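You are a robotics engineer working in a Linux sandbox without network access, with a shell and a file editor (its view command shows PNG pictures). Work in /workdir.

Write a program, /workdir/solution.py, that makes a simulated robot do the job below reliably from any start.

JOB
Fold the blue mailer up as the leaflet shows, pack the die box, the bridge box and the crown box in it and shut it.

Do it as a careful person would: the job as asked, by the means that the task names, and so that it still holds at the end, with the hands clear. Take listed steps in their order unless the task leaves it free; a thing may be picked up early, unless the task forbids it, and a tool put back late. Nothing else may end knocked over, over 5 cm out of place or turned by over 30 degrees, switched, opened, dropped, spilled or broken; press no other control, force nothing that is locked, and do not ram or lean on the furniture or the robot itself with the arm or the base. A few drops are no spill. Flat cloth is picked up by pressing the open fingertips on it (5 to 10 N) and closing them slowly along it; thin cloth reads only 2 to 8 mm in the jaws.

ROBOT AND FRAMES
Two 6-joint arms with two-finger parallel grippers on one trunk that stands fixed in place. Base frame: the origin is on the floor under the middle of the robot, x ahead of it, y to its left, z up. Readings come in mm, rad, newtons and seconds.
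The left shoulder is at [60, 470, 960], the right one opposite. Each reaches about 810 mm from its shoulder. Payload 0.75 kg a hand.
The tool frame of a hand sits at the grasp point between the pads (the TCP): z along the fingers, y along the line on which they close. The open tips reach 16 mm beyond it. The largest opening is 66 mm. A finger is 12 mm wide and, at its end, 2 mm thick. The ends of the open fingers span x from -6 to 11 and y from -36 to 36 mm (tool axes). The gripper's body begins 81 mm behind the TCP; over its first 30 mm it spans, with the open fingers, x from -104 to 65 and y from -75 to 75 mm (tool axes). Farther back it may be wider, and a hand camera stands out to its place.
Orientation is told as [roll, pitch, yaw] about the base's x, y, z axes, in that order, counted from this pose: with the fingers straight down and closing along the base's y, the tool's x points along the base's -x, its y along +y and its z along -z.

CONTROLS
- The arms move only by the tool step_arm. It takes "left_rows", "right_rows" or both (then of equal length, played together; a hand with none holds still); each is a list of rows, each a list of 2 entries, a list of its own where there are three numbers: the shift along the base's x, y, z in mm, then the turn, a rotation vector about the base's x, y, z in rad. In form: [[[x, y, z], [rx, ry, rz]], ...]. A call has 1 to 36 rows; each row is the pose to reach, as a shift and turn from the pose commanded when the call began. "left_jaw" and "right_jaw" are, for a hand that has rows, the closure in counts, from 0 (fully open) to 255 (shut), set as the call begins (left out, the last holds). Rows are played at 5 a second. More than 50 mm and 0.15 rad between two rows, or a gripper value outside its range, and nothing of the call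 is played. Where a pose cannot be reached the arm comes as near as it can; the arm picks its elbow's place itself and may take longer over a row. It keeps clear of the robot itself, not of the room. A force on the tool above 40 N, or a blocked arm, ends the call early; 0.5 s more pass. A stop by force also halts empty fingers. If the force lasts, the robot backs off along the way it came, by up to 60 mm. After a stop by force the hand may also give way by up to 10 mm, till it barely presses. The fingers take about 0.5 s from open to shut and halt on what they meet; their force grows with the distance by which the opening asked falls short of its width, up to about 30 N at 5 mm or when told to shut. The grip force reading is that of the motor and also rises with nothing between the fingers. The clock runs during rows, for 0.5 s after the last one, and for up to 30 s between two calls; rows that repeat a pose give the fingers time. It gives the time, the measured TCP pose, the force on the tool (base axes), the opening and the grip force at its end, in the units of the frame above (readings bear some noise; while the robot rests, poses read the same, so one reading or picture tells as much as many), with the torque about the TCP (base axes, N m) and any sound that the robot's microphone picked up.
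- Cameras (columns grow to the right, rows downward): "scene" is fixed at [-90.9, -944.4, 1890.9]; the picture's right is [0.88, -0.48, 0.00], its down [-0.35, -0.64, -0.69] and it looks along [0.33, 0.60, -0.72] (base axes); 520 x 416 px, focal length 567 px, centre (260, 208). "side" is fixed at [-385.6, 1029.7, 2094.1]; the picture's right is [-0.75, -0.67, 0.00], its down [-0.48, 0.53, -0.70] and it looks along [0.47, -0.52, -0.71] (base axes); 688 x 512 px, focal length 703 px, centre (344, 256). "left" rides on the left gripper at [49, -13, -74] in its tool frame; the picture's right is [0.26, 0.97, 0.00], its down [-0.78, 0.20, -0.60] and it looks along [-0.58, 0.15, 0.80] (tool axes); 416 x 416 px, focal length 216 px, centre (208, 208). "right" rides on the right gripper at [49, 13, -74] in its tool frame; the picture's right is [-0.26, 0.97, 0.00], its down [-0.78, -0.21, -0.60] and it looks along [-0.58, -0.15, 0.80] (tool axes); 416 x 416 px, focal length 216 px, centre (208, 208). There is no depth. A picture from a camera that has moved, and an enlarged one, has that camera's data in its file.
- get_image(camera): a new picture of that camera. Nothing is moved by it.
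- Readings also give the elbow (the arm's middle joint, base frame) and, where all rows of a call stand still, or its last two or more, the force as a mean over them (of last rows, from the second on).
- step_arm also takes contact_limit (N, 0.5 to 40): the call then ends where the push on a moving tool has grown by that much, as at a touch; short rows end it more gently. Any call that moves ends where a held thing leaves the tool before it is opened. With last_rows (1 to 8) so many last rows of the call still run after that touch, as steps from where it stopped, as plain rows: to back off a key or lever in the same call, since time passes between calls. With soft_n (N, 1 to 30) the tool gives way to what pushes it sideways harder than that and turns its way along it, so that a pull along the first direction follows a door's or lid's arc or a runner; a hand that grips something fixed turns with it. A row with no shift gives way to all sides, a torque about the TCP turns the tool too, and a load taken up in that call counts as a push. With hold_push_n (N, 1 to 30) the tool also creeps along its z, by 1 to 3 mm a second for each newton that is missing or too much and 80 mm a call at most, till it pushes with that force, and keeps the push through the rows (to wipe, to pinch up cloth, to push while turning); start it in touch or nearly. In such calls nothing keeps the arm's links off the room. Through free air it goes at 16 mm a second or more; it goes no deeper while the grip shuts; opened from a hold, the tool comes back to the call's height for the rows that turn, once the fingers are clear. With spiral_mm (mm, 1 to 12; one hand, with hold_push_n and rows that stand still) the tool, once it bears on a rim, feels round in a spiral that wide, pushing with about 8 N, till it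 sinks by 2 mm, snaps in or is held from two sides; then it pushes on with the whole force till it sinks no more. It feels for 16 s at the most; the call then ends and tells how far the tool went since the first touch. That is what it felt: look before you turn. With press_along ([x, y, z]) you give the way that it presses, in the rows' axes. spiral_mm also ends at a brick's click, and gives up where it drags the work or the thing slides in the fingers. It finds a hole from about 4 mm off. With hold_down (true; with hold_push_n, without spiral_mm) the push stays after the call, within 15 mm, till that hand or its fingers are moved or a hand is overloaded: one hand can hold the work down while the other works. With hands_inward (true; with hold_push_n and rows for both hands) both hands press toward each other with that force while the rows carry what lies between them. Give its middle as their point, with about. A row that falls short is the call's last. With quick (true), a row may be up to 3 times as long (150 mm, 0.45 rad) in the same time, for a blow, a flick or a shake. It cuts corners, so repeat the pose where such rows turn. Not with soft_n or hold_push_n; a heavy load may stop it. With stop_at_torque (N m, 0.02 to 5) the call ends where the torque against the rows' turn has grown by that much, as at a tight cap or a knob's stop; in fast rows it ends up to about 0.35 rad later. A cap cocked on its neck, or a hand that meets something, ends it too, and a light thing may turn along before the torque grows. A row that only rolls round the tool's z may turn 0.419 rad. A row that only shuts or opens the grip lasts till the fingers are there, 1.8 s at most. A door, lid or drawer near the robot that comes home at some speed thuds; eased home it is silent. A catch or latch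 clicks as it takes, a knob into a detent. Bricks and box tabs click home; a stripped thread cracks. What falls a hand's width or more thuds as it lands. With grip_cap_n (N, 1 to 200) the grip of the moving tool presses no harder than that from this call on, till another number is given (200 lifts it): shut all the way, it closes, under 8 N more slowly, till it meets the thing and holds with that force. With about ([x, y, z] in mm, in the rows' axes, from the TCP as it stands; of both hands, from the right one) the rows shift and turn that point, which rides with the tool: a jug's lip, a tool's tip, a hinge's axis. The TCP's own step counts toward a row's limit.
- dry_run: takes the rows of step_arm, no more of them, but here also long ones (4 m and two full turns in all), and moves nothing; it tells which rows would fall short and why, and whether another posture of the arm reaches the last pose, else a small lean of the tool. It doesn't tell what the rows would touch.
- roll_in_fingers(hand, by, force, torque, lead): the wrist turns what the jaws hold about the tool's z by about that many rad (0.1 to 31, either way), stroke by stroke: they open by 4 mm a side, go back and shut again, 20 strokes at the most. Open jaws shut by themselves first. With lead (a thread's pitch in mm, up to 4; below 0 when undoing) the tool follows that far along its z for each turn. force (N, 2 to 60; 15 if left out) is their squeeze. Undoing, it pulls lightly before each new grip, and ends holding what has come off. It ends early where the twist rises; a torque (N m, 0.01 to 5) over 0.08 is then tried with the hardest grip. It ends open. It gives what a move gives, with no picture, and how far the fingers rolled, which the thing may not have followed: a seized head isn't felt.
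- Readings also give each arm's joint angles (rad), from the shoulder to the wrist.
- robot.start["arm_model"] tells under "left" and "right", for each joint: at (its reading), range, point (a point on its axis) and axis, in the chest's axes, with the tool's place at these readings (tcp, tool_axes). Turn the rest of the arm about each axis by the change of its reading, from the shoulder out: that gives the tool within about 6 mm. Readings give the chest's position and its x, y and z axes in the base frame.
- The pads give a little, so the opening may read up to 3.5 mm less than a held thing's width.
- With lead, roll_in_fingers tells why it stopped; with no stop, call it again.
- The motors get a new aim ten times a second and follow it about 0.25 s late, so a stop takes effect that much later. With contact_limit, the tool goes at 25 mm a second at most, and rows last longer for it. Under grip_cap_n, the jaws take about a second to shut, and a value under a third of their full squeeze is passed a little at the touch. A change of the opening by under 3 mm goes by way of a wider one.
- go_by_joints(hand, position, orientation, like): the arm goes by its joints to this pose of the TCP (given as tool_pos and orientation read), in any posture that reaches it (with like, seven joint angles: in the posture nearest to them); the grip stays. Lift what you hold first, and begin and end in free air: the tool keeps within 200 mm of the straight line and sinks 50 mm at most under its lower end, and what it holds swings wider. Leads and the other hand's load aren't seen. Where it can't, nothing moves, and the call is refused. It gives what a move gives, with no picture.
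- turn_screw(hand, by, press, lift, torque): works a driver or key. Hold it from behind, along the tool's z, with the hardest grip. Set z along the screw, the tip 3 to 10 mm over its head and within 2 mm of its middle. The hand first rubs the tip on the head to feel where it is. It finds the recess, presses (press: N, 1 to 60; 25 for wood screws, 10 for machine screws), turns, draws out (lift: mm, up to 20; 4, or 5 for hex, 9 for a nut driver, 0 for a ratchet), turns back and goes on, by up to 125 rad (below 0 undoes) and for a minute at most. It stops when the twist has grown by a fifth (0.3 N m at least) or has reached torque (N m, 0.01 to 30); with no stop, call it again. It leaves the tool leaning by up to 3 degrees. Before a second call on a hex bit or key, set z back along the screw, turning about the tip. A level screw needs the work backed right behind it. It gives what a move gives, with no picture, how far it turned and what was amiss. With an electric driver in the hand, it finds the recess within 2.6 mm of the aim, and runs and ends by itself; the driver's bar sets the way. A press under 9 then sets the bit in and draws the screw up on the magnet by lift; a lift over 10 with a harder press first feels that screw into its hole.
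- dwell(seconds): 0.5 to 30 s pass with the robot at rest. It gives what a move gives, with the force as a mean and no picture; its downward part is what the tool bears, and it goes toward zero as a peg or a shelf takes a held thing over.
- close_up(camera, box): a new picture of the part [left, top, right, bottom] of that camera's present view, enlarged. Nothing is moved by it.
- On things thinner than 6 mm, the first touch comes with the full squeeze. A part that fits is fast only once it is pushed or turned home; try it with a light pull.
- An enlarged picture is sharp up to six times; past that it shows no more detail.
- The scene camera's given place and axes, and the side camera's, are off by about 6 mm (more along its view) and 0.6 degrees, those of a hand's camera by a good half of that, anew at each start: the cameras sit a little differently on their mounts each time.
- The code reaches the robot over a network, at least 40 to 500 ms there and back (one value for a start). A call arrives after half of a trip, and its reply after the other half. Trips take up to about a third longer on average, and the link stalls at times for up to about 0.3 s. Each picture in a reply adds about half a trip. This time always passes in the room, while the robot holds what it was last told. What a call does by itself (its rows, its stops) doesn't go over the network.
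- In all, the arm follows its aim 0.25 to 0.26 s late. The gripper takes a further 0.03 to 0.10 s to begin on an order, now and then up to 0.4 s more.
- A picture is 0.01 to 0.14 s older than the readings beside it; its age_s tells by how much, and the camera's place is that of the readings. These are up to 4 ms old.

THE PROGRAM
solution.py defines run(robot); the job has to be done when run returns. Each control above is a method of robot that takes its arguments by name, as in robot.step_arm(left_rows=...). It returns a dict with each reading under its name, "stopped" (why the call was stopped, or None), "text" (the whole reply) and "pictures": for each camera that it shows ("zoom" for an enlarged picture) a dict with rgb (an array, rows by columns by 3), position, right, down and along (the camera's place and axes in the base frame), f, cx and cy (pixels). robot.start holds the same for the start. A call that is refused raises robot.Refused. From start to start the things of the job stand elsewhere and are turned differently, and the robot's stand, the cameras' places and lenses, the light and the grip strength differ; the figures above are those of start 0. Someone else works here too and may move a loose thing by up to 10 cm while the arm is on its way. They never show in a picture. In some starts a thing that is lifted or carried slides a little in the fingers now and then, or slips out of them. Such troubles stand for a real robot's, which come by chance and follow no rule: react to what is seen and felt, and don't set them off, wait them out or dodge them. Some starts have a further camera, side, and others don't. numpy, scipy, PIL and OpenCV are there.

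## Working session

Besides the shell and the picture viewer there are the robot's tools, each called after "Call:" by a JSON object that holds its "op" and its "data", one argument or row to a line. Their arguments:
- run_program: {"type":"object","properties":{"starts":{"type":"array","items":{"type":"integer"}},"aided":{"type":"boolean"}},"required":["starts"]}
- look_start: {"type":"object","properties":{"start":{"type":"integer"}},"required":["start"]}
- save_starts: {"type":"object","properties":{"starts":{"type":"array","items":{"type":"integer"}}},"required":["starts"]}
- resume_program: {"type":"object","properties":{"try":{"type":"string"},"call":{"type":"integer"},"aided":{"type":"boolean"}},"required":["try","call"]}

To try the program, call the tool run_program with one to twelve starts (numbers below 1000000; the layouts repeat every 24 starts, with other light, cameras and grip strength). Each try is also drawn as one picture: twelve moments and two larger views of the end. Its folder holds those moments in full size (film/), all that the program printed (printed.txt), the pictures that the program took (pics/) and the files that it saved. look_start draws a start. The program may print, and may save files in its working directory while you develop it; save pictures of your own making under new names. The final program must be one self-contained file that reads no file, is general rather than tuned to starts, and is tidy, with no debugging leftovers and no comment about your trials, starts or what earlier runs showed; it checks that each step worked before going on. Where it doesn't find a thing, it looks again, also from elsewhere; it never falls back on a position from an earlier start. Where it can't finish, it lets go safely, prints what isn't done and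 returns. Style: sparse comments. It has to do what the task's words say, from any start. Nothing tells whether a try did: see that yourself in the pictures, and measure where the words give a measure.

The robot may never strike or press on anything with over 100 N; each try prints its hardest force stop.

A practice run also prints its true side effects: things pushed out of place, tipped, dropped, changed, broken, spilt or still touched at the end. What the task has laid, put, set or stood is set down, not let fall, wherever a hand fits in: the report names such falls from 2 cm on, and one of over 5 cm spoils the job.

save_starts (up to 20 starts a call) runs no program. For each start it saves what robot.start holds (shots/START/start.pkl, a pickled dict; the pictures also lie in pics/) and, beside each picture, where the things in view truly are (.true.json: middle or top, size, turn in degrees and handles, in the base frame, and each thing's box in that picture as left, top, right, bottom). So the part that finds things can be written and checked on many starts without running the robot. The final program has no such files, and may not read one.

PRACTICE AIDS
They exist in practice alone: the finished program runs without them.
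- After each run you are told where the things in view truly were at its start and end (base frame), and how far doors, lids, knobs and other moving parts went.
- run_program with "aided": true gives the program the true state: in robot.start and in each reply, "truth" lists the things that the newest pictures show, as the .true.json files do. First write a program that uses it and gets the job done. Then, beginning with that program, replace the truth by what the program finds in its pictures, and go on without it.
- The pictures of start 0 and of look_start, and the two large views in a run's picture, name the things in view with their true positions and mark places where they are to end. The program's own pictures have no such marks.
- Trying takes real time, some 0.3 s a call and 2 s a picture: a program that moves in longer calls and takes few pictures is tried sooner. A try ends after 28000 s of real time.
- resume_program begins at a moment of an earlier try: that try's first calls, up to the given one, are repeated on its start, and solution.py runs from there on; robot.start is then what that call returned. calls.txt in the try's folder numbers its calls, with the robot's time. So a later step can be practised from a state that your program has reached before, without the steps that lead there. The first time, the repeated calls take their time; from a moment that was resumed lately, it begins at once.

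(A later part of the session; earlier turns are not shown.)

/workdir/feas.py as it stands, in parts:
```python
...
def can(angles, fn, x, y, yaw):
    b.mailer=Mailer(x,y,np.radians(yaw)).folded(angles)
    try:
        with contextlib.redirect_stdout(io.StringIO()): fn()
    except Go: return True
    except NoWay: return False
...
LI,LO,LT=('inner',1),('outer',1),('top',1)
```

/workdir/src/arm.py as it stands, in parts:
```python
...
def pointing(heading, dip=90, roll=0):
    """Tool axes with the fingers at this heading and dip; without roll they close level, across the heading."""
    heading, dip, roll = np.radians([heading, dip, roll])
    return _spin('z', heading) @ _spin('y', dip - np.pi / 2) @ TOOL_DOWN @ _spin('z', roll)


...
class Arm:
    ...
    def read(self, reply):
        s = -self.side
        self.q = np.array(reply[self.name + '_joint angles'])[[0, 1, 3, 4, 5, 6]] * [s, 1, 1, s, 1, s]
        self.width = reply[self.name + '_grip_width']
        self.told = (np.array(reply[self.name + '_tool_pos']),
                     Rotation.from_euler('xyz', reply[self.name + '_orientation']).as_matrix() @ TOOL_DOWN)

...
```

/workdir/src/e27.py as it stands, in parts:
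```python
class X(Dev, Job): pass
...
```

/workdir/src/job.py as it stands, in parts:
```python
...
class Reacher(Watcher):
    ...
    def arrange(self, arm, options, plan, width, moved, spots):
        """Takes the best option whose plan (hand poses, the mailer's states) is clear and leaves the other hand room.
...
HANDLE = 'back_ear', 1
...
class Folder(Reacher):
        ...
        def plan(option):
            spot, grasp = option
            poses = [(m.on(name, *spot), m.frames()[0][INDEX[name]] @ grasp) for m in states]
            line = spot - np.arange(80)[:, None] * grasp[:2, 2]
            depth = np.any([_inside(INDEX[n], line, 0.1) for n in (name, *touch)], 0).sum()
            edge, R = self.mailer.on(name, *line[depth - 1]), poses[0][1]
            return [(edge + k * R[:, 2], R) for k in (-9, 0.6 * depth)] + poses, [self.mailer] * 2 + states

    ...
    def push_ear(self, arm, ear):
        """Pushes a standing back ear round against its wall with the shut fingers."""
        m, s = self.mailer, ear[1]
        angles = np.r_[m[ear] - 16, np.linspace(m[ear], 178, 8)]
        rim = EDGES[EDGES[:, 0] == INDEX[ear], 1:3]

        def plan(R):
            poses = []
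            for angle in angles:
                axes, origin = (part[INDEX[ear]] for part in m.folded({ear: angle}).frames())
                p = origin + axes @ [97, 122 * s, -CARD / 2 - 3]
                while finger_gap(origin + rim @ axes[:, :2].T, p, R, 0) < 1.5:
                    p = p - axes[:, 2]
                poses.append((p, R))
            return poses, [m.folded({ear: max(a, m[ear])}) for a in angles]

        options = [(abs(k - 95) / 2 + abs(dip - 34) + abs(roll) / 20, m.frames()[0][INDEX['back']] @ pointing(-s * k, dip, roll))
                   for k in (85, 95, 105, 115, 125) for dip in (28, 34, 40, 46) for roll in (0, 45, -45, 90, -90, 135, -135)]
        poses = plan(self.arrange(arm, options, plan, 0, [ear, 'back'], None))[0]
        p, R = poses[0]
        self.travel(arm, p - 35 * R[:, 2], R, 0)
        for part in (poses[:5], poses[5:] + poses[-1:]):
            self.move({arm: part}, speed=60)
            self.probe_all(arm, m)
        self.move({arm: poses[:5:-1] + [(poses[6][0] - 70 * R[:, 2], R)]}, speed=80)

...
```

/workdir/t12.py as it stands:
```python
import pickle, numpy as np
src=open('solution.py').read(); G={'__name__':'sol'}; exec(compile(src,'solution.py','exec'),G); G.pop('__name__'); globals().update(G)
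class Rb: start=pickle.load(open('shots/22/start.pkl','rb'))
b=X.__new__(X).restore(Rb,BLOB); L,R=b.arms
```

```bash
cd /workdir; cat src/head.py src/model.py src/arm.py
```

```text
import copy
import functools
import itertools

import cv2
import numpy as np
from scipy.optimize import least_squares
from scipy.spatial.distance import cdist
from scipy.spatial.transform import Rotation

UP = np.array([0, 0, 1.0])


class Trouble(Exception):
    """A step that could not be done."""


class NoWay(Trouble):
    """A step for which no clear poses were found."""


def turn(vector):
    return Rotation.from_rotvec(vector).as_matrix()


def rotvec(R):
    return Rotation.from_matrix(R).as_rotvec()


def unit(v):
    v = np.asarray(v, float)
    return v / np.linalg.norm(v)


def cos(degrees):
    return np.cos(np.radians(degrees))


def sin(degrees):
    return np.sin(np.radians(degrees))


# ---------------------------------------------------------------- the mailer
# Mailer axes: u toward the lid, v to the left, w up from the card's middle plane.
TABLE = 740.0
CARD = 3.0
HALF_U, HALF_V, WALL = 56.5, 88.25, 65.0


def _mirror(half):
    return half + [(u, -v) for u, v in reversed(half)]


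def _arc(u, v, r, a0, a1, n):
    return [(u + r * np.cos(a), v + r * np.sin(a)) for a in np.radians(np.linspace(a0, a1, n))]


def _panels():
    """name: (parent, a point on the crease, direction away from it, outline)"""
    ear = [(59.9, 85), (59.9, 133.7), (63.5, 137.3), (103.3, 137.3), (117.2, 113.1), (119.7, 85)]
    wing = [(125.0, 76.7), (126.5, 86.6), (129.9, 96.5), (135.8, 105.8), (144.8, 114.5), (156.4, 124),
            (169.7, 133.4), (204.5, 133.4), (225.0, 76.7)]
    out = {
        'base': (None, (0, 0), (1, 0), _mirror([(-HALF_U, HALF_V), (HALF_U, HALF_V)])),
        'front': ('base', (-HALF_U, 0), (-1, 0), _mirror([(-121.5, 86), (-HALF_U, 86)])),
        'back': ('base', (HALF_U, 0), (1, 0), _mirror([(HALF_U, 86), (121.5, 86)])),
        'lid': ('back', (121.5, 0), (1, 0), _mirror([(121.5, 78), (231.3, 78)])),
        'tuck': ('lid', (231.3, 0), (1, 0), _mirror([(231.3, 72.7)] + _arc(268.5, 50.7, 22, 90, 0, 5))),
    }
    for s in (1, -1):
        def side(points, su=1):
            return [(su * u, s * v) for u, v in points]
        out['front_ear', s] = ('front', (0, 85 * s), (0, s), side(ear, -1))
        out['back_ear', s] = ('back', (0, 85 * s), (0, s), side(ear))
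        out['wing', s] = ('lid', (0, 76.7 * s), (0, s), side(wing))
        out['outer', s] = ('base', (0, HALF_V * s), (0, s),
                           side([(-58, HALF_V), (-58, 153.25), (58, 153.25), (58, HALF_V)]))
        out['top', s] = (('outer', s), (0, 153.25 * s), (0, s),
                         side([(-53.8, 153.25), (-53.8, 160.25), (53.8, 160.25), (53.8, 153.25)]))
        out['inner', s] = (('top', s), (0, 160.25 * s), (0, s),
                           side([(-53.8, 160.25), (-50.8, 223.2), (50.8, 223.2), (53.8, 160.25)]))
    return out


PANELS = _panels()
NAMES = list(PANELS)
INDEX = {n: i for i, n in enumerate(NAMES)}
PARENT = [INDEX.get(PANELS[n][0], -1) for n in NAMES]
PIVOT = np.array([[*PANELS[n][1], 0] for n in NAMES], float)
AXIS = np.cross([[*PANELS[n][2], 0] for n in NAMES], [0, 0, 1.0])
OUTLINE = [np.array(PANELS[n][3], float) for n in NAMES]
MOVES = np.eye(len(NAMES), dtype=bool)
for _i in range(1, len(NAMES)):
    MOVES[_i] |= MOVES[PARENT[_i]]


def _inside(i, uv, margin=0.0):
    """Which of these points of the flat blank lie in panel i, grown by margin."""
    a = OUTLINE[i]
    e = np.roll(a, -1, 0) - a
    n = np.column_stack([e[:, 1], -e[:, 0]]) / np.linalg.norm(e, axis=1)[:, None]
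    n *= np.sign(((a - a.mean(0)) * n).sum(1))[:, None]
    return (uv @ n.T - (a * n).sum(1) < margin).all(-1)


def _edge_samples(step=4.0):
    """Rows of panel, u, v, outward normal, and the crease that the edge lies on (0 for a cut edge)."""
    rows = []

    def add(i, a, b, centre, sign=1):
        a, b = np.asarray(a, float), np.asarray(b, float)
        length = np.linalg.norm(b - a)
        n = np.array([b[1] - a[1], a[0] - b[0]]) / length
        n *= sign * np.sign(n @ (a - centre))
        count = max(1, int(length / step))
        for t in (np.arange(count) + 0.5) / count:
            p = a + t * (b - a)
            crease = 0
            for j in range(len(NAMES)):
                if sign > 0 and (PARENT[j] == i or PARENT[i] == j) and _inside(j, (p + 0.7 * n)[None])[0]:
                    crease = max(i, j)
            notch = NAMES[i] == 'front' and p[0] < -121 and abs(p[1]) < 12
            tab = abs(p[1]) > 223 and 17 < abs(p[0]) < 42
            if not notch and not tab:
                rows.append([i, *p, *n, crease])

    for i, poly in enumerate(OUTLINE):
        for a, b in zip(poly, np.roll(poly, -1, 0)):
            add(i, a, b, poly.mean(0))
    for su in (1, -1):
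        for sv in (1, -1):
            slot = np.array([(18, 79), (41.6, 79), (41.6, 83.3), (18, 83.3)]) * [su, sv]
            for a, b in zip(slot, np.roll(slot, -1, 0)):
                add(0, a, b, slot.mean(0), -1)
    notch = _arc(-121.5, 0, 10.5, -75, 75, 6)
    for a, b in zip(notch, notch[1:]):
        add(INDEX['front'], a, b, np.array([-121.5, 0]), -1)
    return np.array(rows)


EDGES = _edge_samples()
_grid = np.mgrid[-120:292:9, -220:224:9].reshape(2, -1).T
SURFACE = [np.vstack([_grid[_inside(i, _grid)], EDGES[EDGES[:, 0] == i, 1:3]]) for i in range(len(NAMES))]


class Mailer:
    """The mailer's pose and the angles of its creases."""

    def __init__(self, x, y, yaw):
        self.p = np.array([x, y, TABLE + CARD / 2])
        self.R = turn([0, 0, yaw])
        self.angle = np.zeros(len(NAMES))

    def copy(self):
        return copy.deepcopy(self)

    def __getitem__(self, name):
        return np.degrees(self.angle[INDEX[name]])

    def __setitem__(self, name, degrees):
        self.angle[INDEX[name]] = np.radians(degrees)

    @property
    def yaw(self):
        return np.arctan2(self.R[1, 0], self.R[0, 0])

    def at(self, u, v, w):
        return self.p + self.R @ [u, v, w]

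    def local(self, point):
        return (point - self.p) @ self.R

    def frames(self):
        Rs, ps = [self.R], [self.p]
        folds = Rotation.from_rotvec(AXIS * self.angle[:, None]).as_matrix()
        for i in range(1, len(NAMES)):
            R = Rs[PARENT[i]] @ folds[i]
            ps.append(ps[PARENT[i]] + (Rs[PARENT[i]] - R) @ PIVOT[i])
            Rs.append(R)
        return np.array(Rs), np.array(ps)

    def on(self, name, u, v, w=0.0):
        """Where a point of the flat blank now is."""
        Rs, ps = self.frames()
        return ps[INDEX[name]] + Rs[INDEX[name]] @ [u, v, w]

    def folded(self, angles):
        other = self.copy()
        for name, degrees in angles.items():
            other[name] = degrees
        return other

    def tipped(self, name, degrees):
        """Folded at this panel's crease, with the panel staying where it is."""
        other = self.folded({name: degrees})
        (R0, p0), (R1, p1) = ([part[INDEX[name]] for part in m.frames()] for m in (self, other))
        other.R, other.p = R0 @ R1.T @ self.R, p0 + R0 @ R1.T @ (self.p - p1)
        return other

    def cloud(self, without=()):
        """Points all over the card."""
        return np.vstack([p + uv[:0 if name in without else None] @ R[:, :2].T
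                          for name, uv, R, p in zip(NAMES, SURFACE, *self.frames())])
# ---------------------------------------------------------------- the arms
TOOL_DOWN = np.diag([-1.0, 1, -1])
TIP = np.array([3.2, 0, 16.0])
OPEN = 66.0


def _spin(axis, a):
    c, s = np.cos(a), np.sin(a)
    return np.array({'x': [[1, 0, 0], [0, c, -s], [0, s, c]], 'y': [[c, 0, s], [0, 1, 0], [-s, 0, c]],
                     'z': [[c, -s, 0], [s, c, 0], [0, 0, 1]]}[axis])


def pointing(heading, dip=90, roll=0):
    """Tool axes with the fingers at this heading and dip; without roll they close level, across the heading."""
    heading, dip, roll = np.radians([heading, dip, roll])
    return _spin('z', heading) @ _spin('y', dip - np.pi / 2) @ TOOL_DOWN @ _spin('z', roll)


# The hand's body as blocks (low and high corner), from the fingertips: slide rail, both cameras, wrist.
BLOCKS = np.array([((-22, -78, -127), (22, 78, -97)), ((22, -20, -110), (62, 20, -82)),
                   ((-108, -22, -161), (-30, 22, -116)), ((-30, -30, -230), (30, 30, -127))], float)
BODY = np.array([(x, y, z) for low, high in BLOCKS
                 for x in np.linspace(low[0], high[0], 3) for y in np.linspace(low[1], high[1], 2 + int(high[1] / 20))
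                 for z in np.linspace(low[2], high[2], 2 + int((high[2] - low[2]) / 40))])


def hand_points(p, R, width):
    fingers = [(x * (5 + 0.345 * d), s * (width / 2 + y), -d) for d in (0, 15, 30, 50, 70)
               for x in (-1, 1) for s in (1, -1) for y in (0.1 * d, 2.2 + 0.43 * d)]
    return p + np.vstack([BODY, fingers]) @ R.T


def body_gap(points, p, R):
    local = ((points - p) @ R)[:, None]
    return np.sqrt((np.maximum(np.maximum(BLOCKS[:, 0] - local, local - BLOCKS[:, 1]), 0) ** 2).sum(2).min(initial=1e6))


def finger_gap(points, p, R, width):
    x, y, z = ((points - p) @ R).T
    d, y = np.clip(-z, 0, 72), np.abs(y) - width / 2
    outside = [np.abs(x) - 5 - 0.345 * d, np.maximum(0.1 * d - y, y - 2.2 - 0.43 * d), np.maximum(z, -97 - z)]
    return np.sqrt((np.maximum(outside, 0) ** 2).sum(0).min(initial=1e6))


class Arm:
    """One arm. Joints: azimuth, shoulder, elbow, forearm roll, wrist pitch, wrist roll.

    Its poses are those of the point midway between the fingertips, corrected by the calibration."""
    LOW = np.array([-3.0, -1.7, 0.55, -2.95, 0.25, -2.95])
    HIGH = np.array([3.0, 1.2, 3.0, 2.95, 2.1, 2.95])
    STIFFNESS = np.array([43, 265, 227, 10.4, 37, 10.4])
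    UPPER, FORE, HAND = 305.94, 300.0, 199.7
    BEND = np.arctan2(60, 300)
    FLANGE = np.array([[0, 0, 1.0], [0, 1, 0], [-1, 0, 0]])

    def __init__(self, name, start):
        self.name, self.side = name, 1 if name == 'left' else -1
        self.shoulder = np.array(start['chest position']) + [60, 470 * self.side, 0]
        self.offset, self.mount = np.zeros(6), np.zeros(6)
        self.read(start)
        self.restart(self.tool(self.q))

    def read(self, reply):
        s = -self.side
        self.q = np.array(reply[self.name + '_joint angles'])[[0, 1, 3, 4, 5, 6]] * [s, 1, 1, s, 1, s]
        self.width = reply[self.name + '_grip_width']
        self.told = (np.array(reply[self.name + '_tool_pos']),
                     Rotation.from_euler('xyz', reply[self.name + '_orientation']).as_matrix() @ TOOL_DOWN)

    def restart(self, sent):
        self.sent, self.goal = sent, self.q.copy()
        self.way, self.trim, self.force = np.zeros(6), np.zeros(6), np.zeros(3)

    def chain(self, q):
        """Elbow, wrist and the tool's axes."""
        R = _spin('z', q[0])
        elbow = self.shoulder + R @ _spin('y', q[1] + self.BEND)[:, 2] * self.UPPER
        R = R @ _spin('y', q[1] + q[2] - np.pi / 2)
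        return elbow, elbow + R[:, 0] * self.FORE, R @ _spin('x', q[3]) @ _spin('y', q[4]) @ _spin('x', q[5]) @ self.FLANGE

    def tool(self, q):
        _, wrist, R = self.chain(q)
        return wrist + R[:, 2] * self.HAND, R

    def pose(self, q):
        p, R = self.tool(q + self.offset)
        return p + R @ TIP, R

    @property
    def p(self):
        return self.pose(self.q)[0]

    @property
    def R(self):
        return self.pose(self.q)[1]

    @property
    def aim(self):
        return self.pose(self.goal)

    def swing(self, R):
        return np.linalg.norm(rotvec(R @ self.aim[1].T))

    def joints(self, p, R):
        d = p - R @ TIP - R[:, 2] * self.HAND - self.shoulder
        a, b, reach = self.UPPER, self.FORE, np.linalg.norm(d)
        lift = np.arccos(np.clip((a * a + reach * reach - b * b) / (2 * a * reach), -1, 1))
        bend = np.arccos(np.clip((reach * reach - a * a - b * b) / (2 * a * b), -1, 1))
        q = [np.arctan2(d[1], d[0]), np.arctan2(np.hypot(d[0], d[1]), d[2]) - lift - self.BEND, bend + self.BEND]
        W = (_spin('z', q[0]) @ _spin('y', q[1] + q[2] - np.pi / 2)).T @ R @ self.FLANGE.T
        wrist = [np.arctan2(W[1, 0], -W[2, 0]), np.arccos(np.clip(W[0, 0], -1, 1)), np.arctan2(W[0, 1], W[0, 2])]
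        return np.array(q + wrist) - self.offset

    def room(self, poses):
        """How far, in rad, these poses in a row stay from the joints' limits."""
        q = np.unwrap([self.joints(*pose[:2]) for pose in poses], axis=0)
        return min((q - self.LOW).min(), (self.HIGH - q).min())

    def torque(self, q, force):
        here = self.pose(q)[0]
        return np.array([(self.pose(q + 1e-3 * e)[0] - here) @ force for e in np.eye(6)])

    def command(self, q, force):
        """Takes q as the next goal; gives the pose to ask for, allowing for sag, friction and a force to exert."""
        elbow, wrist, R = self.chain(q)
        out = np.array([np.cos(q[0]), np.sin(q[0]), 0])
        upper, fore, hand = (elbow - self.shoulder) @ out, (wrist - elbow) @ out, R[:, 2] @ out
        sag = np.array([0, 0.0564 * upper + 0.0386 * fore + 2.84 * hand, 0.0273 * fore + 2 * hand, 0, 0, 0])
        sag[3:5] = 5 * np.hypot(*R[:2, 2]) * np.array([0, np.cos(q[3])])
        friction = np.array([5.4, 0.5 + 0.53 * abs(sag[1]), 6.9, 2.5, 2.2, 5.0])
        spring = self.torque(q, force) / self.STIFFNESS if force.any() else 0
        self.way = np.clip(self.way + (q - self.goal) / 0.0015, -1, 1)
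        self.trim *= np.exp(-np.abs(q - self.goal) / 0.15)
        self.goal, self.force = q, force
        return self.tool(q + (self.way * friction - sag) / 1000 + spring + self.trim)

    def between(self, a, b, t):
        """The pose at share t of the way between two sets of joint angles."""
        (p0, R0), (p1, R1) = self.pose(a), self.pose(b)
        if np.abs(b - a)[3:].max() < 0.8:
            R = turn(t * rotvec(R1 @ R0.T)) @ R0
        else:
            R = self.pose(a + t * (b - a))[1]
        return p0 + t * (p1 - p0), R

    def balls(self):
        elbow, wrist, _ = self.chain(self.q + self.offset)
        hand = hand_points(self.p, self.R, self.width)
        links = np.vstack([np.linspace(self.shoulder, elbow, 10), np.linspace(elbow, wrist, 10)])
        return [(links, 75), (hand[:len(BODY)], 30), (hand[len(BODY):], 16)]

    def camera(self, picture):
        """Where the hand's camera is said to sit, in tool axes."""
        p, R = self.told
        axes = np.column_stack([picture['right'], picture['down'], picture['along']])
        return (np.array(picture['position']) - p) @ R, Rotation.from_matrix(R.T @ axes).as_matrix()


def counts(width):
    return int(np.interp(width, [0, 0.5, 4, 14, 25, 45, 56, OPEN], [255, 250, 240, 200, 160, 80, 40, 0]))


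class Body:
    """Both arms, moved along fingertip poses (place, axes) or (place, axes, force to exert)."""

    def __init__(self, robot):
        self.robot = robot
        self.left, self.right = self.arms = [Arm(name, robot.start) for name in ('left', 'right')]

    def call(self, control, **arguments):
        reply = getattr(self.robot, control)(**arguments)
        if 'left_tool_pos' in reply:
            for arm in self.arms:
                arm.read(reply)
        return reply

    def jump(self, arm, p, R):
        """Goes by the joints, in free air; afterwards the commanded pose is known for sure."""
        q = arm.joints(p, R)
        p, R = arm.tool(q)
        s = -arm.side
        self.call('go_by_joints', hand=arm.name, position=p.tolist(), like=np.insert(q * [s, 1, 1, s, 1, s], 2, 0).tolist(),
                  orientation=Rotation.from_matrix(R @ TOOL_DOWN).as_euler('xyz').tolist())
        arm.restart((p, R))

    def move(self, paths, speed=140, jaws=None, rest=0, **options):
        """paths: for each arm a list of poses; the arms go through theirs in step. jaws: openings in mm."""
        plans = {arm: [] for arm in paths}
        for k in range(max(map(len, paths.values()))):
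            legs, rows = {}, 1
            for arm, path in paths.items():
                p, R, *force = path[min(k, len(path) - 1)]
                q0, f0 = plans[arm][-1] if plans[arm] else (arm.goal, arm.force)
                q = arm.joints(np.asarray(p, float), R)
                if np.linalg.norm(arm.pose(q)[0] - p) > 3:
                    raise Trouble(f'the {arm.name} arm cannot reach {np.round(p)}')
                legs[arm] = q0, q, f0, np.array(force[0] if force else np.zeros(3), float)
                probes = [arm.between(q0, q, t) for t in np.linspace(0, 1, 5)]
                swing = 4 * max(np.linalg.norm(rotvec(b[1] @ a[1].T)) for a, b in zip(probes, probes[1:]))
                rows = max(rows, swing / min(0.115, speed / 700), np.linalg.norm(p - probes[0][0]) / (speed / 5),
                           np.linalg.norm(legs[arm][3] - f0) / 4)
            rows = int(np.ceil(rows))
            for arm, (q0, q, f0, f) in legs.items():
                plans[arm] += [(arm.joints(*arm.between(q0, q, t)), f0 + t * (f - f0)) for t in np.arange(1, rows + 1) / rows]
        poses = {arm: [arm.command(*step) for step in plan + plan[-1:] * rest] for arm, plan in plans.items()}
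        options.update({arm.name + '_jaw': counts(width) for arm, width in (jaws or {}).items()})
        self.play(poses, options)

    def play(self, poses, options):
        def gap(a, b):
            return max(np.linalg.norm(a[0] - b[0]) / 48, np.linalg.norm(rotvec(a[1] @ b[1].T)) / 0.145)

        while any(poses.values()):
            rows, last = {arm: [] for arm in poses}, {arm: arm.sent for arm in poses}
            for _ in range(36):
                if not any(poses.values()) or any(r and np.linalg.norm(r[-1][1]) > 2.8 for r in rows.values()):
                    break
                share = 1 / np.ceil(max(gap(poses[arm][0], last[arm]) for arm in poses) + 1e-9)
                for arm in poses:
                    (p0, R0), (p, R) = last[arm], poses[arm].pop(0) if share == 1 else poses[arm][0]
                    p, R = last[arm] = p0 + share * (p - p0), turn(share * rotvec(R @ R0.T)) @ R0
                    rows[arm].append([(p - arm.sent[0]).tolist(), rotvec(R @ arm.sent[1].T).tolist()])
            reply = self.call('step_arm', **{arm.name + '_rows': rows[arm] for arm in rows}, **options)
            short = [key for key in reply if 'out of reach' in key or 'short' in key]
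            for arm in poses:
                arm.sent = last[arm]
            if reply['stopped'] or short:
                for arm in poses:
                    arm.restart(arm.told)
                raise Trouble(f"a move was cut short: {reply['stopped'] or short[0]}")

    def settle(self, *arms, within=1.2):
        """Works off what the joints still lack of their goals."""
        for _ in range(3):
            poses = {}
            for arm in arms:
                if np.linalg.norm(arm.p - arm.aim[0]) > within:
                    lack = arm.goal - arm.q
                    off = np.abs(lack) > 0.0012
                    onward = np.sign(lack) * arm.way > 0.5
                    arm.trim += np.clip(lack, -0.03, 0.03) * (off & onward)
                    arm.way = np.where(off, np.sign(lack), arm.way)
                    poses[arm] = [arm.command(arm.goal, arm.force)]
            if not poses:
                break
            self.play(poses, {})

    def grip(self, arm, width, **options):
        self.move({arm: [(*arm.aim, arm.force)]}, jaws={arm: width}, rest=1, **options)
```

```bash
cd /workdir; cat src/x_dev.py src/e27.py feas.py t32.py mock.py mk.py
```

```text
import pickle
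from PIL import Image
np.set_printoptions(precision=1, suppress=True, linewidth=200)
class Dev:
    n = 0
    calls = 0
    def call(self, control, **a):
        r = super().call(control, **a)
        self.calls += 1
        if 'truth' in r:
            self.now = {t['name']: t for t in r['truth']}
            self.T = {**(self.T if control in ('get_image', 'close_up') else {}), **self.now} if control in ('get_image', 'close_up') else {}
        if 't' in r: self.t = r['t']
        if 'left_tool_pos' in r: self.last = r
        if r.get('stopped') or 'click' in r.get('text', '') or 'thud' in r.get('text', '') or 'sound' in r:
            print('   !!', r.get('stopped'), r.get('sound'), [l for l in r['text'].split('\n') if 'click' in l or 'thud' in l][:2])
        return r
    whys = []; T = {}; now = {}
    @property
    def real(self): return type(self.robot).__name__ != 'Mock'
    def glimpse(self, tag, arm, *names):
        if not self.real: return
        self.call('get_image', camera=arm.name); now = self.now; m = self.mailer
        print(f"  {tag} #{self.calls} at{m.local(arm.p)} e{(arm.p - arm.aim[0]) @ m.R} F{np.round(np.array(self.last[arm.name + '_ft_force']) @ m.R)} w{arm.width}", now.get('blue mailer', {}).get('centre'), *[now.get(self.true_name(n), {}).get('now') for n in names])
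    def saw(self, m, views):
        T = self.T; t = T.get('blue mailer'); ab = lambda n: n[:2] if isinstance(n, str) else 'rl'[n[1] > 0] + ''.join(w[0] for w in n[0].split('_'))
        out = []
        for n in NAMES[1:]:
            k = T.get(self.true_name(n), {}).get('now')
            if abs(m[n] - self.said.get(n, 0)) > 4 or k is not None and abs(k - m[n]) > 3.5:
                out.append(f"{ab(n)}={m[n]:.0f}" + (f"({k:.0f})" if k is not None and abs(k - m[n]) > 2 else '?' if k is None and T else ''))
                self.said = {**self.said, n: m[n]}
        print(f"  saw z{self.n} #{self.calls} t{self.t:.0f} {m.p[:2]} {np.degrees(m.yaw):.1f}", f"e{(m.p - t['centre'])} {np.degrees(m.yaw) - t['yaw'] - 90:.1f}" if t else '', f"{share_found(views):.2f}", *out)
        pickle.dump(dict(tag='look', truth=T, before=self.mailer.__dict__, mailer=m.copy().__dict__, arms=[(a.q, a.offset, a.width) for a in self.arms],
                         views={k: {j: x for j, x in v.__dict__.items() if j not in ('blue', 'tint', 'dark', 'dim', 'votes')} for k, v in enumerate(views)}), open(f'v{self.n:02d}.pkl', 'wb'))
        ims = []
        for v in views:
            im = v.rgb.copy()
            for p in edges_in_view(m, v)[2][::2]: cv2.circle(im, np.round(p - .5).astype(int).tolist(), 1, (255, 255, 0), -1)
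            ims.append(cv2.resize(im, (v.width * 416 // v.height, 416)))
        self.keep(np.hstack(ims), 'look')
    said = {}
    def look(self, *a, **k):
        m = super().look(*a, **k); self.store(str(self.calls), quiet=True); return m
    def hindrance(self, arm, poses, width, touch=(), alone=False, margin=4, mailer=None):
        why = super().hindrance(arm, poses, width, touch, alone, margin, mailer)
        if why == 'the card' and len(poses) == 1 and mailer:
            out = []
            for n in NAMES:
                c = mailer.cloud([k for k in NAMES if k != n]); r = c[c[:, 2] > TABLE + 5]
                out.append((body_gap(c, *poses[0][:2]) - 2, 'body', str(n)))
                if n not in touch: out.append((finger_gap(r, *poses[0][:2], width), 'finger', str(n)))
            why = ' '.join(min(out)[1:])
        return why
    def why(self, why, poses): self.whys = self.whys + [why]
    def chosen(self, arm, poses, stance, gap):
        m = self.mailer; f = lambda v: np.round(v @ m.R, 2).tolist()
        print(f"     {arm.name} z{f(poses[0][1][:, 2])}>{f(poses[-1][1][:, 2])} x{poses[0][1][:, 0] @ m.R} other at{m.local(stance[0])} z{f(stance[1][:, 2])} gap {gap:.0f}")
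    def arrange(self, *a):
        self.whys = []
        try: return super().arrange(*a)
        except Trouble:
            import collections; print('      ', collections.Counter(self.whys)); raise
    probing = True
    def probe(self, tag, arm, name, width):
        if not self.probing: return
        self.call('get_image', camera=arm.name); R = arm.R; m = self.mailer
        y = R[:, 1] * np.sign(R[:, 1] @ -self.outward(name)); now = getattr(self, 'now', {})
        print(f" {tag} tip{m.local(arm.p - width / 2 * y - sole(R))} e{(arm.p - arm.aim[0]) @ m.R} a={now.get(self.true_name(name), {}).get('now')} c{now.get('blue mailer', {}).get('centre')} w{arm.width}")
    def probe_all(self, arm, m):
        if self.probing != 2: return
        v = self.fixed_view('side', m.at(20, 0, 50), 260); self.keep(v.rgb, 'p')
        self.ang(f"  e{(arm.p - arm.aim[0]) @ m.R} w{arm.width}", 2.5)
    def show(self, tag='', *arms):
        print(f'{tag} #{self.calls} t{self.t:.0f}', *[f"{a.name[0]} at{self.mailer.local(a.p)} e{(a.p - a.aim[0]) @ self.mailer.R} F{np.round(np.array(self.last[a.name + '_ft_force']) @ self.mailer.R)} w{a.width}" for a in arms or self.arms])
    def ang(self, tag='', thr=0.9):
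        now = getattr(self, 'now', {})
        m = now.get('blue mailer', {})
        ab = lambda n: ''.join(w[0] for w in n.split()[2:]) + ('' if len(n.split()) > 3 else n.split()[-1][1:])
        print('  ', tag, m.get('centre'), m.get('yaw'), m.get('tilt'), ' '.join(f"{ab(n)}={t['now']:.0f}" for n, t in sorted(now.items()) if 'now' in t and abs(t['now']) > thr))
    def snap(self, tag, centre=None, radius=200, cams=None):
        for name in cams or self.fixed:
            v = self.fixed_view(name, self.mailer.at(20, 0, 50) if centre is None else centre, radius) if name in self.fixed else self.hand_view(getattr(self, name))
            self.keep(v.rgb, f'{tag}_{name}')
            self.ang(tag + ' ' + name)
    def keep(self, rgb, name):
        Image.fromarray(rgb).save(f'z{self.n:02d}_{name}.png'); self.n += 1
    def store(self, tag, quiet=False):
        self.snapshots = getattr(self, 'snapshots', {})
        for v in self.fixed.values():
            for k in ('rgb', 'blue', 'tint', 'dark', 'dim', 'votes'): v.__dict__.pop(k, None)
        d = {k: v for k, v in self.__dict__.items() if k not in ('robot', 'snapshots', 'arms', 'left', 'right', 'fixed', 'mailer', 'last', 'now')}
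        d.update(_arms=[a.__dict__ for a in self.arms], _fixed={k: v.__dict__ for k, v in self.fixed.items()}, _mailer=self.mailer.__dict__)
        pickle.dump(d, open(f'state_{tag}.pkl', 'wb'))
        if not quiet: print(f'== state {tag} after call {self.calls}, t {self.t:.0f}')
    def restore(self, robot, blob):
        import base64, zlib
        d = pickle.loads(zlib.decompress(base64.b64decode(blob)))
        def make(cls, dd):
            o = cls.__new__(cls); o.__dict__.update(dd); return o
        self.left, self.right = self.arms = [make(Arm, a) for a in d.pop('_arms')]
        self.fixed = {k: make(View, v) for k, v in d.pop('_fixed').items()}
        self.mailer = make(Mailer, d.pop('_mailer'))
        self.__dict__.update(d); self.robot = robot; self.last = robot.start
        return self
    TRUE = {'front': 'front wall', 'back': 'back wall', 'lid': 'lid', 'tuck': 'tuck flap', 'front_ear': 'front ear', 'back_ear': 'back ear', 'wing': 'lid wing', 'outer': 'outer wall', 'top': 'wall top', 'inner': 'inner wall'}
    def true_name(self, n):
        return 'blue mailer ' + (self.TRUE[n] if isinstance(n, str) else ('left ' if n[1] > 0 else 'right ') + self.TRUE[n[0]])
    def peek(self, tag, centre=None, radius=220, hands=None, save=True, expect=None, keep=False):
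        m = self.mailer.copy() if keep else self.mailer; T = {}; views = {}
        for name in list(self.fixed) + [a.name for a in (self.arms if hands is None else hands)]:
            views[name] = self.fixed_view(name, m.at(30, 0, 50) if centre is None else centre, radius) if name in self.fixed else self.hand_view(getattr(self, name))
            T.update(self.now)
        self.now = T; before = m.copy()
        for n in NAMES[1:]:
            t = T.get(self.true_name(n))
            if t: m[n] = t['now']
        t = T.get('blue mailer')
        if t:
            if not hasattr(self, 'bias'): self.bias = (m.p - t['centre'], m.yaw - np.radians(t['yaw']))
            m.p, m.R = np.r_[(t['centre'] + self.bias[0])[:2], 741.5], turn([0, 0, np.radians(t['yaw']) + self.bias[1]])
        if save:
            pickle.dump(dict(tag=tag, truth=T, before=before.__dict__, mailer=m.copy().__dict__, arms=[(a.q, a.offset, a.width) for a in self.arms],
                             views={k: {j: x for j, x in v.__dict__.items() if j not in ('blue', 'tint', 'dark', 'dim', 'votes')} for k, v in views.items()}), open(f'v{self.n:02d}_{tag}.pkl', 'wb'))
            H = 416
            self.keep(np.hstack([cv2.resize(v.rgb, (v.width * H // v.height, H)) for v in views.values()]), tag)
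        if not keep: fit(m, list(views.values()), unsure(1.5, 0.7, creases=0.5), reaches=(4, 3, 2, 1.5))
        self.ang(tag); self.T = T
    def dev_things(self):
        out = []
        for c, yaw, size in (((507, -183, 745), -93, (85, 240)), ((587, -188, 765), -87, (50, 62)), ((502, -183, 763), -94, (56, 38)), ((422, -178, 763), -100, (40, 40))):
            g = np.mgrid[-.5:.5:complex(size[0] // 10 + 2), -.5:.5:complex(size[1] // 10 + 2)].reshape(2, -1).T * size
            out.append(c + g @ turn([0, 0, np.radians(yaw)])[:, :2].T)
        self.things = np.vstack(out)
class X(Dev, Job): pass
def run(robot):
    b = X.__new__(X).restore(robot, BLOB); L, R = b.arms; o, t, i = [(k, 1) for k in ('outer', 'top', 'inner')]
    b.T = {}; b.dev_things(); b.probing = 1; b.station = 408, 150, .14; b.stations = [b.station, eval(__import__('os').environ.get('ST', '372,140,.21'))]
    for k in range(16):
        step = b.next_fold()
        if not step: break
        b.advance(step)
    else: return
    up = b.raise_back(L); b.look(R, {'back': 70, 'lid': 10})
    if abs(b.mailer['back'] - 70) > 10: return
    b.push_ear(R, ('back_ear', -1)); b.move({L: [(*up[:2], -3 * UP)]}, speed=50); b.look(R, {('back_ear', -1): 88, 'back': 88})
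    if abs(b.mailer['back_ear', -1] - 88) > 20: return
    b.bar(R, -1); b.glimpse('bar', R, 'front', 'back', 'lid', ('front_ear', -1), ('back_ear', -1)); b.store('bar'); b.let_go(L, 0); b.unpinch(L); b.look(L, {'lid': 0}); b.store('free')
    b.roll(L, 1, None); b.store('rolled')
    g = lambda tag: b.glimpse(tag, L, o, t, i, 'front', 'back')
    g('loose'); p, A = L.aim
    for cap in (7, 12, 18):
        b.grip(L, 0, grip_cap_n=cap); g(f'cap{cap}')
        for f in (8, 15, 22):
            b.move({L: [(p - 2 * UP, A, -f * UP)]}, speed=20, rest=2); g(f)
            if b.now.get(b.true_name(t), {}).get('now', 0) > 84: break
        else:
            b.move({L: [(L.p, A)]}, speed=20); p = L.p; continue
        break
    b.move({L: [(L.p, A)]}, speed=20); b.store('pressed')
    b.grip(L, 20, grip_cap_n=200); g('open20'); b.grip(L, 36); g('open36'); b.peek('open', keep=True)
# feas.py: feasibility maps of steps. usage: exec; fmap(label, angles, fn, xs, ys, yaws)
exec(open('t12.py').read())
import io, contextlib
class Go(Exception): pass
def _go(*a, **k): raise Go
for n in ('travel','press','stand_back','let_go','move'): setattr(X,n,_go)
X.chosen=lambda *a:None
for a in b.arms: a.goal=a.joints(*b.parking(a)); a.force=np.zeros(3); a.width=66
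def can(angles, fn, x, y, yaw):
    b.mailer=Mailer(x,y,np.radians(yaw)).folded(angles)
    try:
        with contextlib.redirect_stdout(io.StringIO()): fn()
    except Go: return True
    except NoWay: return False
def fmap(label, angles, fn, xs, ys, yaws):
    print(label, 'cols x',list(xs),'groups yaw',list(yaws))
    for y in ys: print(f'  y{y:4d}', ' | '.join(''.join('#' if can(angles,fn,x,y,yaw) else '.' for x in xs) for yaw in yaws), flush=True)
LI,LO,LT=('inner',1),('outer',1),('top',1)
exec(open('feas.py').read())
import collections
FE={('front_ear',1):79,('front_ear',-1):79,'front':66}
A={HANDLE:86,LI:35,**FE}; H={**A,LI:65,LO:44}
X.chosen=lambda s,arm,poses,*a: setattr(s,'z',np.round(poses[0][1][:,2]@s.mailer.R,2).tolist()+np.round(poses[0][1][:,0]@s.mailer.R,1).tolist())
for back,lid in ((35,5),(45,8),(55,8),(65,10)):
  for pl in ((372,140,12),(385,200,12),(360,140,20),(380,160,3)):
    ok=can({**H,'back':back,'lid':lid},lambda:b.push_ear(R,('back_ear',-1)),*pl)
    print(back,lid,pl,ok and b.z,dict(collections.Counter(b.whys)))
# kinematic mock: python mock.py  -> runs solution.py with a perfect robot; reports limits, keep-outs, hand clearances
import numpy as np, pickle, sys, os, io, contextlib
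src=open('solution.py').read(); G={'__name__':'sol'}; exec(compile(src,'solution.py','exec'),G)
from scipy.spatial.transform import Rotation
turn=G['turn']; TD=G['TOOL_DOWN']
def hand_points(w):
    P=[]
    for s in (1,-1):
        for z in (0,10,20,35,50,68):
            for x in (-1,0,1):
                for y in (w/2+.1*z, w/2+2.2+.43*z): P.append((x*(5+.345*z),s*y,-z))
    for y in np.linspace(-78,78,7):
        for x in (-22,22):
            for z in (97,127): P.append((x,y,-z))
    for y in (-20,20):
        for z in (82,110): P.append((62,y,-z))
        for z in (116,161):
            for x in (-58,-108): P.append((x,y,-z))
    for z in (160,200,240):
        for x in (-30,30):
            for y in (-30,30): P.append((x,y,-z))
    return np.array(P,float)
class Mock:
    class Refused(Exception): pass
    def __init__(s): s.start=pickle.load(open('shots/22/start.pkl','rb')); s.t=0; s.b=None; s.cmd={}; s.w={'left':66,'right':66}; s.said=set(); s.forced={}
    def warn(s,k,m):
        key=(k,s.b.calls)
        if key not in s.said: s.said.add(key); print('   MOCK call',s.b.calls+1,m)
    def q(s,arm,pose):
        return arm.joints(pose[0]+pose[1]@G['TIP'],pose[1])+arm.offset
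    def check(s):
        pts={}
        for a in s.b.arms:
            q=a.goal if a.force.any() or s.forced.get(a.name) else s.q(a,s.cmd.get(a.name,a.sent)); p,R=a.pose(q); pts[a]=P=p+hand_points(s.w[a.name])@R.T
            if (q<a.LOW-.04).any() or (q>a.HIGH+.04).any(): s.warn('lim'+a.name,f'{a.name} joint limit {q.round(2)}')
            pr,Rr=a.tool(q); Pr=pr+(hand_points(66)+G['TIP'])@Rr.T
            if ((Pr[:,0]<205)&(Pr[:,2]<848)).any(): s.warn('plat'+a.name,f'{a.name} platform {p.round()}')
            n=len(hand_points(0))-(7*4+12+12)
            if P[n:,2].min()<742: s.warn('tab'+a.name,f'{a.name} body on table {P[n:,2].min():.0f}')
            m=s.b.mailer; Rs,ps=m.frames()
            for i,name in enumerate(G['NAMES']):
                l=(P[n:]-ps[i])@Rs[i]
                if ((abs(l[:,2])<5)&G['_inside'](i,l[:,:2],5)).any(): s.warn('hit'+a.name+str(name),f'{a.name} body near {name}')
        d=np.linalg.norm(pts[s.b.left][:,None]-pts[s.b.right],axis=2).min()
        if d<22: s.warn('hands',f'hands {d:.0f} apart')
    def reply(s):
        r={'stopped':None,'text':'','t':s.t}
        for a in s.b.arms:
            q=s.q(a,s.cmd.get(a.name,a.sent)) if s.raw.get(a.name) else a.goal; k=-a.side; p,R=a.tool(q)
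            r.update({a.name+'_joint angles':np.insert(q*[k,1,1,k,1,k],2,0),a.name+'_grip_width':s.w[a.name],a.name+'_tool_pos':p,a.name+'_orientation':Rotation.from_matrix(R@TD).as_euler('xyz'),a.name+'_ft_force':np.zeros(3),a.name+'_ft_torque':np.zeros(3),a.name+'_grasp_force':0})
        return r
    def step_arm(s,**k):
        s.raw={}; base={a.name:a.sent for a in s.b.arms}
        for n in s.w:
            if k.get('grip_cap_n',200)==14 and n+'_jaw' in k and s.w[n]>60: s.w[n]=58.
            elif n+'_jaw' in k: s.w[n]=float(np.interp(k[n+"_jaw"],[0,40,80,160,200,240,255],[66,56,45,25,14,4,1.8]))
        for i in range(max(len(k.get(n+'_rows',[])) for n in s.w)):
            for n in s.w:
                if n+'_rows' in k: d,r=k[n+'_rows'][i]; s.cmd[n]=(base[n][0]+d,turn(r)@base[n][1])
            s.check(); s.t+=.2
        s.forced={a.name:a.force.any() for a in s.b.arms}; s.t+=.8; return s.reply()
    def go_by_joints(s,hand,position,orientation,like):
        s.cmd[hand]=(np.array(position),Rotation.from_euler('xyz',orientation).as_matrix()@TD); s.raw={hand:1}; s.t+=3; return s.reply()
    def get_image(s,camera): return {}
    def dwell(s,seconds): s.raw={}; s.t+=seconds; return s.reply()
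robot=Mock()
restore=G['Dev'].restore
def r2(self,rb,blob):
    restore(self,rb,blob); robot.b=self; robot.w={a.name:a.width for a in self.arms}; return self
G['Dev'].restore=r2
def peek(self,tag,*a,expect=None,**k):
    for n,v in (expect or {}).items(): self.mailer[n]=v
    print('  peek',tag,'t',round(robot.t))
G['Dev'].probing=False; G['Dev'].peek=peek; G['Dev'].store=lambda *a:None; G['Dev'].snap=lambda *a,**k:None
def look(self,arm,moved=None,*a):
    self.mailer=self.mailer.folded(moved or {})
    if arm: self.overlook(arm)
    print('  look t',round(robot.t)); return self.mailer
G['Dev'].look=look
G['run'](robot)
import sys,base64,zlib,os
# mk.py exp [state.pkl] : builds solution.py for an experiment
parts=[p for p in ['head','model','vision','arm','calib','eyes','boxes','job'] if os.path.exists(f'src/{p}.py')]
s=''.join(open(f'src/{p}.py').read().rstrip('\n')+'\n\n\n' for p in parts+['x_dev',sys.argv[1]])
if len(sys.argv)>2: s+='BLOB = %r\n'%base64.b64encode(zlib.compress(open(sys.argv[2],'rb').read())).decode()
else: s+='BLOB = None\n'
open('solution.py','w').write(s); compile(s,'s','exec')
```

```bash
cd /workdir; python - <<'E'
import re
s=open('src/job.py').read()
a=s.index("        options = [(abs(k - 95) / 2"); b=s.index("        poses = plan(self.arrange(arm, options, plan, 0, [ear, 'back'], None))[0]")
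s=s[:a]+"""        options = [(abs(k - 65) + abs(dip - 33) + abs(roll) / 20, pointing(np.degrees(m.yaw) - s * k, dip, roll))
                   for k in (35, 45, 55, 65, 75) for dip in (16, 22, 28, 35, 45) for roll in (0, 45, -45, 90, -90, 135, -135)]
"""+s[b:]
open('src/job.py','w').write(s)
E
python mk.py e27 runs/072_start22/state_149.pkl; cat > t32.py <<'E'
exec(open('feas.py').read())
import collections
FE={('front_ear',1):79,('front_ear',-1):79,'front':66}
A={HANDLE:86,LI:35,**FE}; H={**A,LI:65,LO:44}
X.chosen=lambda s,arm,poses,*a: setattr(s,'z',np.round(poses[0][1][:,2]@s.mailer.R,2).tolist()+np.round(poses[0][1][:,0]@s.mailer.R,1).tolist())
for back,lid in ((60,0),(70,0),(70,8),(78,0),(78,8),(86,0)):
  for pl in ((372,140,12),(385,200,12),(360,140,20),(380,160,3)):
    ok=can({**H,'back':back,'lid':lid},lambda:b.push_ear(R,('back_ear',-1)),*pl)
    print(back,lid,pl,ok and b.z,dict(collections.Counter(b.whys)))
E
time python t32.py
```

```text
60 0 (372, 140, 12) False {'the joints': 170, 'the table': 5}
60 0 (385, 200, 12) False {'the joints': 175}
60 0 (360, 140, 20) False {'the joints': 169, 'the table': 6}
60 0 (380, 160, 3) False {'the joints': 121, 'the table': 43, "body ('wing', -1)": 8, 'finger lid': 1, "body ('front_ear', -1)": 1, "finger ('front_ear', -1)": 1}
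70 0 (372, 140, 12) [0.35, 0.74, -0.57, -0.8, -0.1, -0.6] {"body ('wing', -1)": 1, None: 1}
70 0 (385, 200, 12) False {'the joints': 175}
70 0 (360, 140, 20) False {'the joints': 171, 'the table': 4}
70 0 (380, 160, 3) [0.21, 0.79, -0.57, -1.0, 0.3, -0.0] {'the joints': 16, 'the table': 10, "finger ('wing', -1)": 2, "body ('wing', -1)": 6, None: 1}
70 8 (372, 140, 12) [0.21, 0.79, -0.57, -1.0, 0.3, -0.0] {"body ('wing', -1)": 12, 'the table': 8, 'the joints': 13, "finger ('wing', -1)": 1, None: 1}
70 8 (385, 200, 12) False {'the joints': 175}
70 8 (360, 140, 20) False {'the joints': 171, 'the table': 4}
70 8 (380, 160, 3) [0.21, 0.79, -0.57, -1.0, 0.3, -0.0] {'the joints': 16, 'the table': 10, "finger ('wing', -1)": 1, "body ('wing', -1)": 7, None: 1}
78 0 (372, 140, 12) [0.37, 0.8, -0.47, -0.2, -0.4, -0.9] {"body ('wing', -1)": 3, None: 1}
78 0 (385, 200, 12) False {'the joints': 175}
78 0 (360, 140, 20) [0.37, 0.8, -0.47, -0.2, -0.4, -0.9] {"body ('wing', -1)": 3, None: 1}
78 0 (380, 160, 3) [0.37, 0.8, -0.47, -0.2, -0.4, -0.9] {'the joints': 3, None: 1}
78 8 (372, 140, 12) [0.37, 0.8, -0.47, -0.2, -0.4, -0.9] {"body ('wing', -1)": 3, None: 1}
78 8 (385, 200, 12) False {'the joints': 175}
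78 8 (360, 140, 20) [0.37, 0.8, -0.47, -0.2, -0.4, -0.9] {"body ('wing', -1)": 3, None: 1}
78 8 (380, 160, 3) [0.37, 0.8, -0.47, -0.2, -0.4, -0.9] {'the joints': 3, None: 1}
86 0 (372, 140, 12) [0.39, 0.84, -0.37, -0.8, 0.1, -0.7] {"body ('wing', -1)": 11, "finger ('wing', -1)": 3, 'the joints': 3, "body ('front_ear', -1)": 1, None: 1}
86 0 (385, 200, 12) False {'the joints': 171, "body ('wing', -1)": 4}
86 0 (360, 140, 20) [0.39, 0.84, -0.37, -0.8, 0.1, -0.7] {"body ('wing', -1)": 11, "finger ('wing', -1)": 4, 'the joints': 2, "body ('front_ear', -1)": 1, None: 1}
86 0 (380, 160, 3) [0.39, 0.84, -0.37, -0.8, 0.1, -0.7] {'the joints': 10, "finger ('wing', -1)": 2, "body ('wing', -1)": 5, "body ('front_ear', -1)": 1, None: 1}
real	0m13.056s
user	0m12.924s
sys	0m0.112s
```

```bash
cd /workdir; sed -i "s/{'back': 70, 'lid': 10}/{'back': 78, 'lid': 8}/" src/job.py src/e27.py; sed -i "s/\['back'\] - 70)/['back'] - 78)/" src/e27.py; python mk.py e27 runs/066_start22/state_37.pkl; time python mock.py 2>&1 | grep -v "^     " | tail -50
```

```text
fold the left back ear
  look t 26
bring the blank into place
   MOCK call 48 hands 18 apart
  look t 49
raise the left inner wall
  look t 69
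raise the left inner wall
  look t 89
raise the front wall
  look t 106
fold the front wall
  look t 123
fold the front ears
  look t 160
fold the front ears
  look t 192
bring the blank into place
  look t 207
fold the back wall
break 84 80
  look t 234
fold the left outer wall
hook 140 91.8
  look t 266
  look t 283
  look t 307
  look t 328
   MOCK call 189 left body near ('inner', 1)
   MOCK call 190 left body near ('inner', 1)
   MOCK call 191 left body near ('inner', 1)
   MOCK call 192 left body near ('inner', 1)
   MOCK call 193 left body near ('inner', 1)
   MOCK call 194 left body near ('inner', 1)
   MOCK call 195 left body near ('inner', 1)
   MOCK call 196 left body near ('inner', 1)
   MOCK call 197 left body near ('inner', 1)
   MOCK call 198 left body near ('inner', 1)
   MOCK call 199 left body near ('inner', 1)
   MOCK call 200 left body near ('inner', 1)
  peek open t 368
real	0m10.631s
user	0m10.029s
sys	0m0.581s
```

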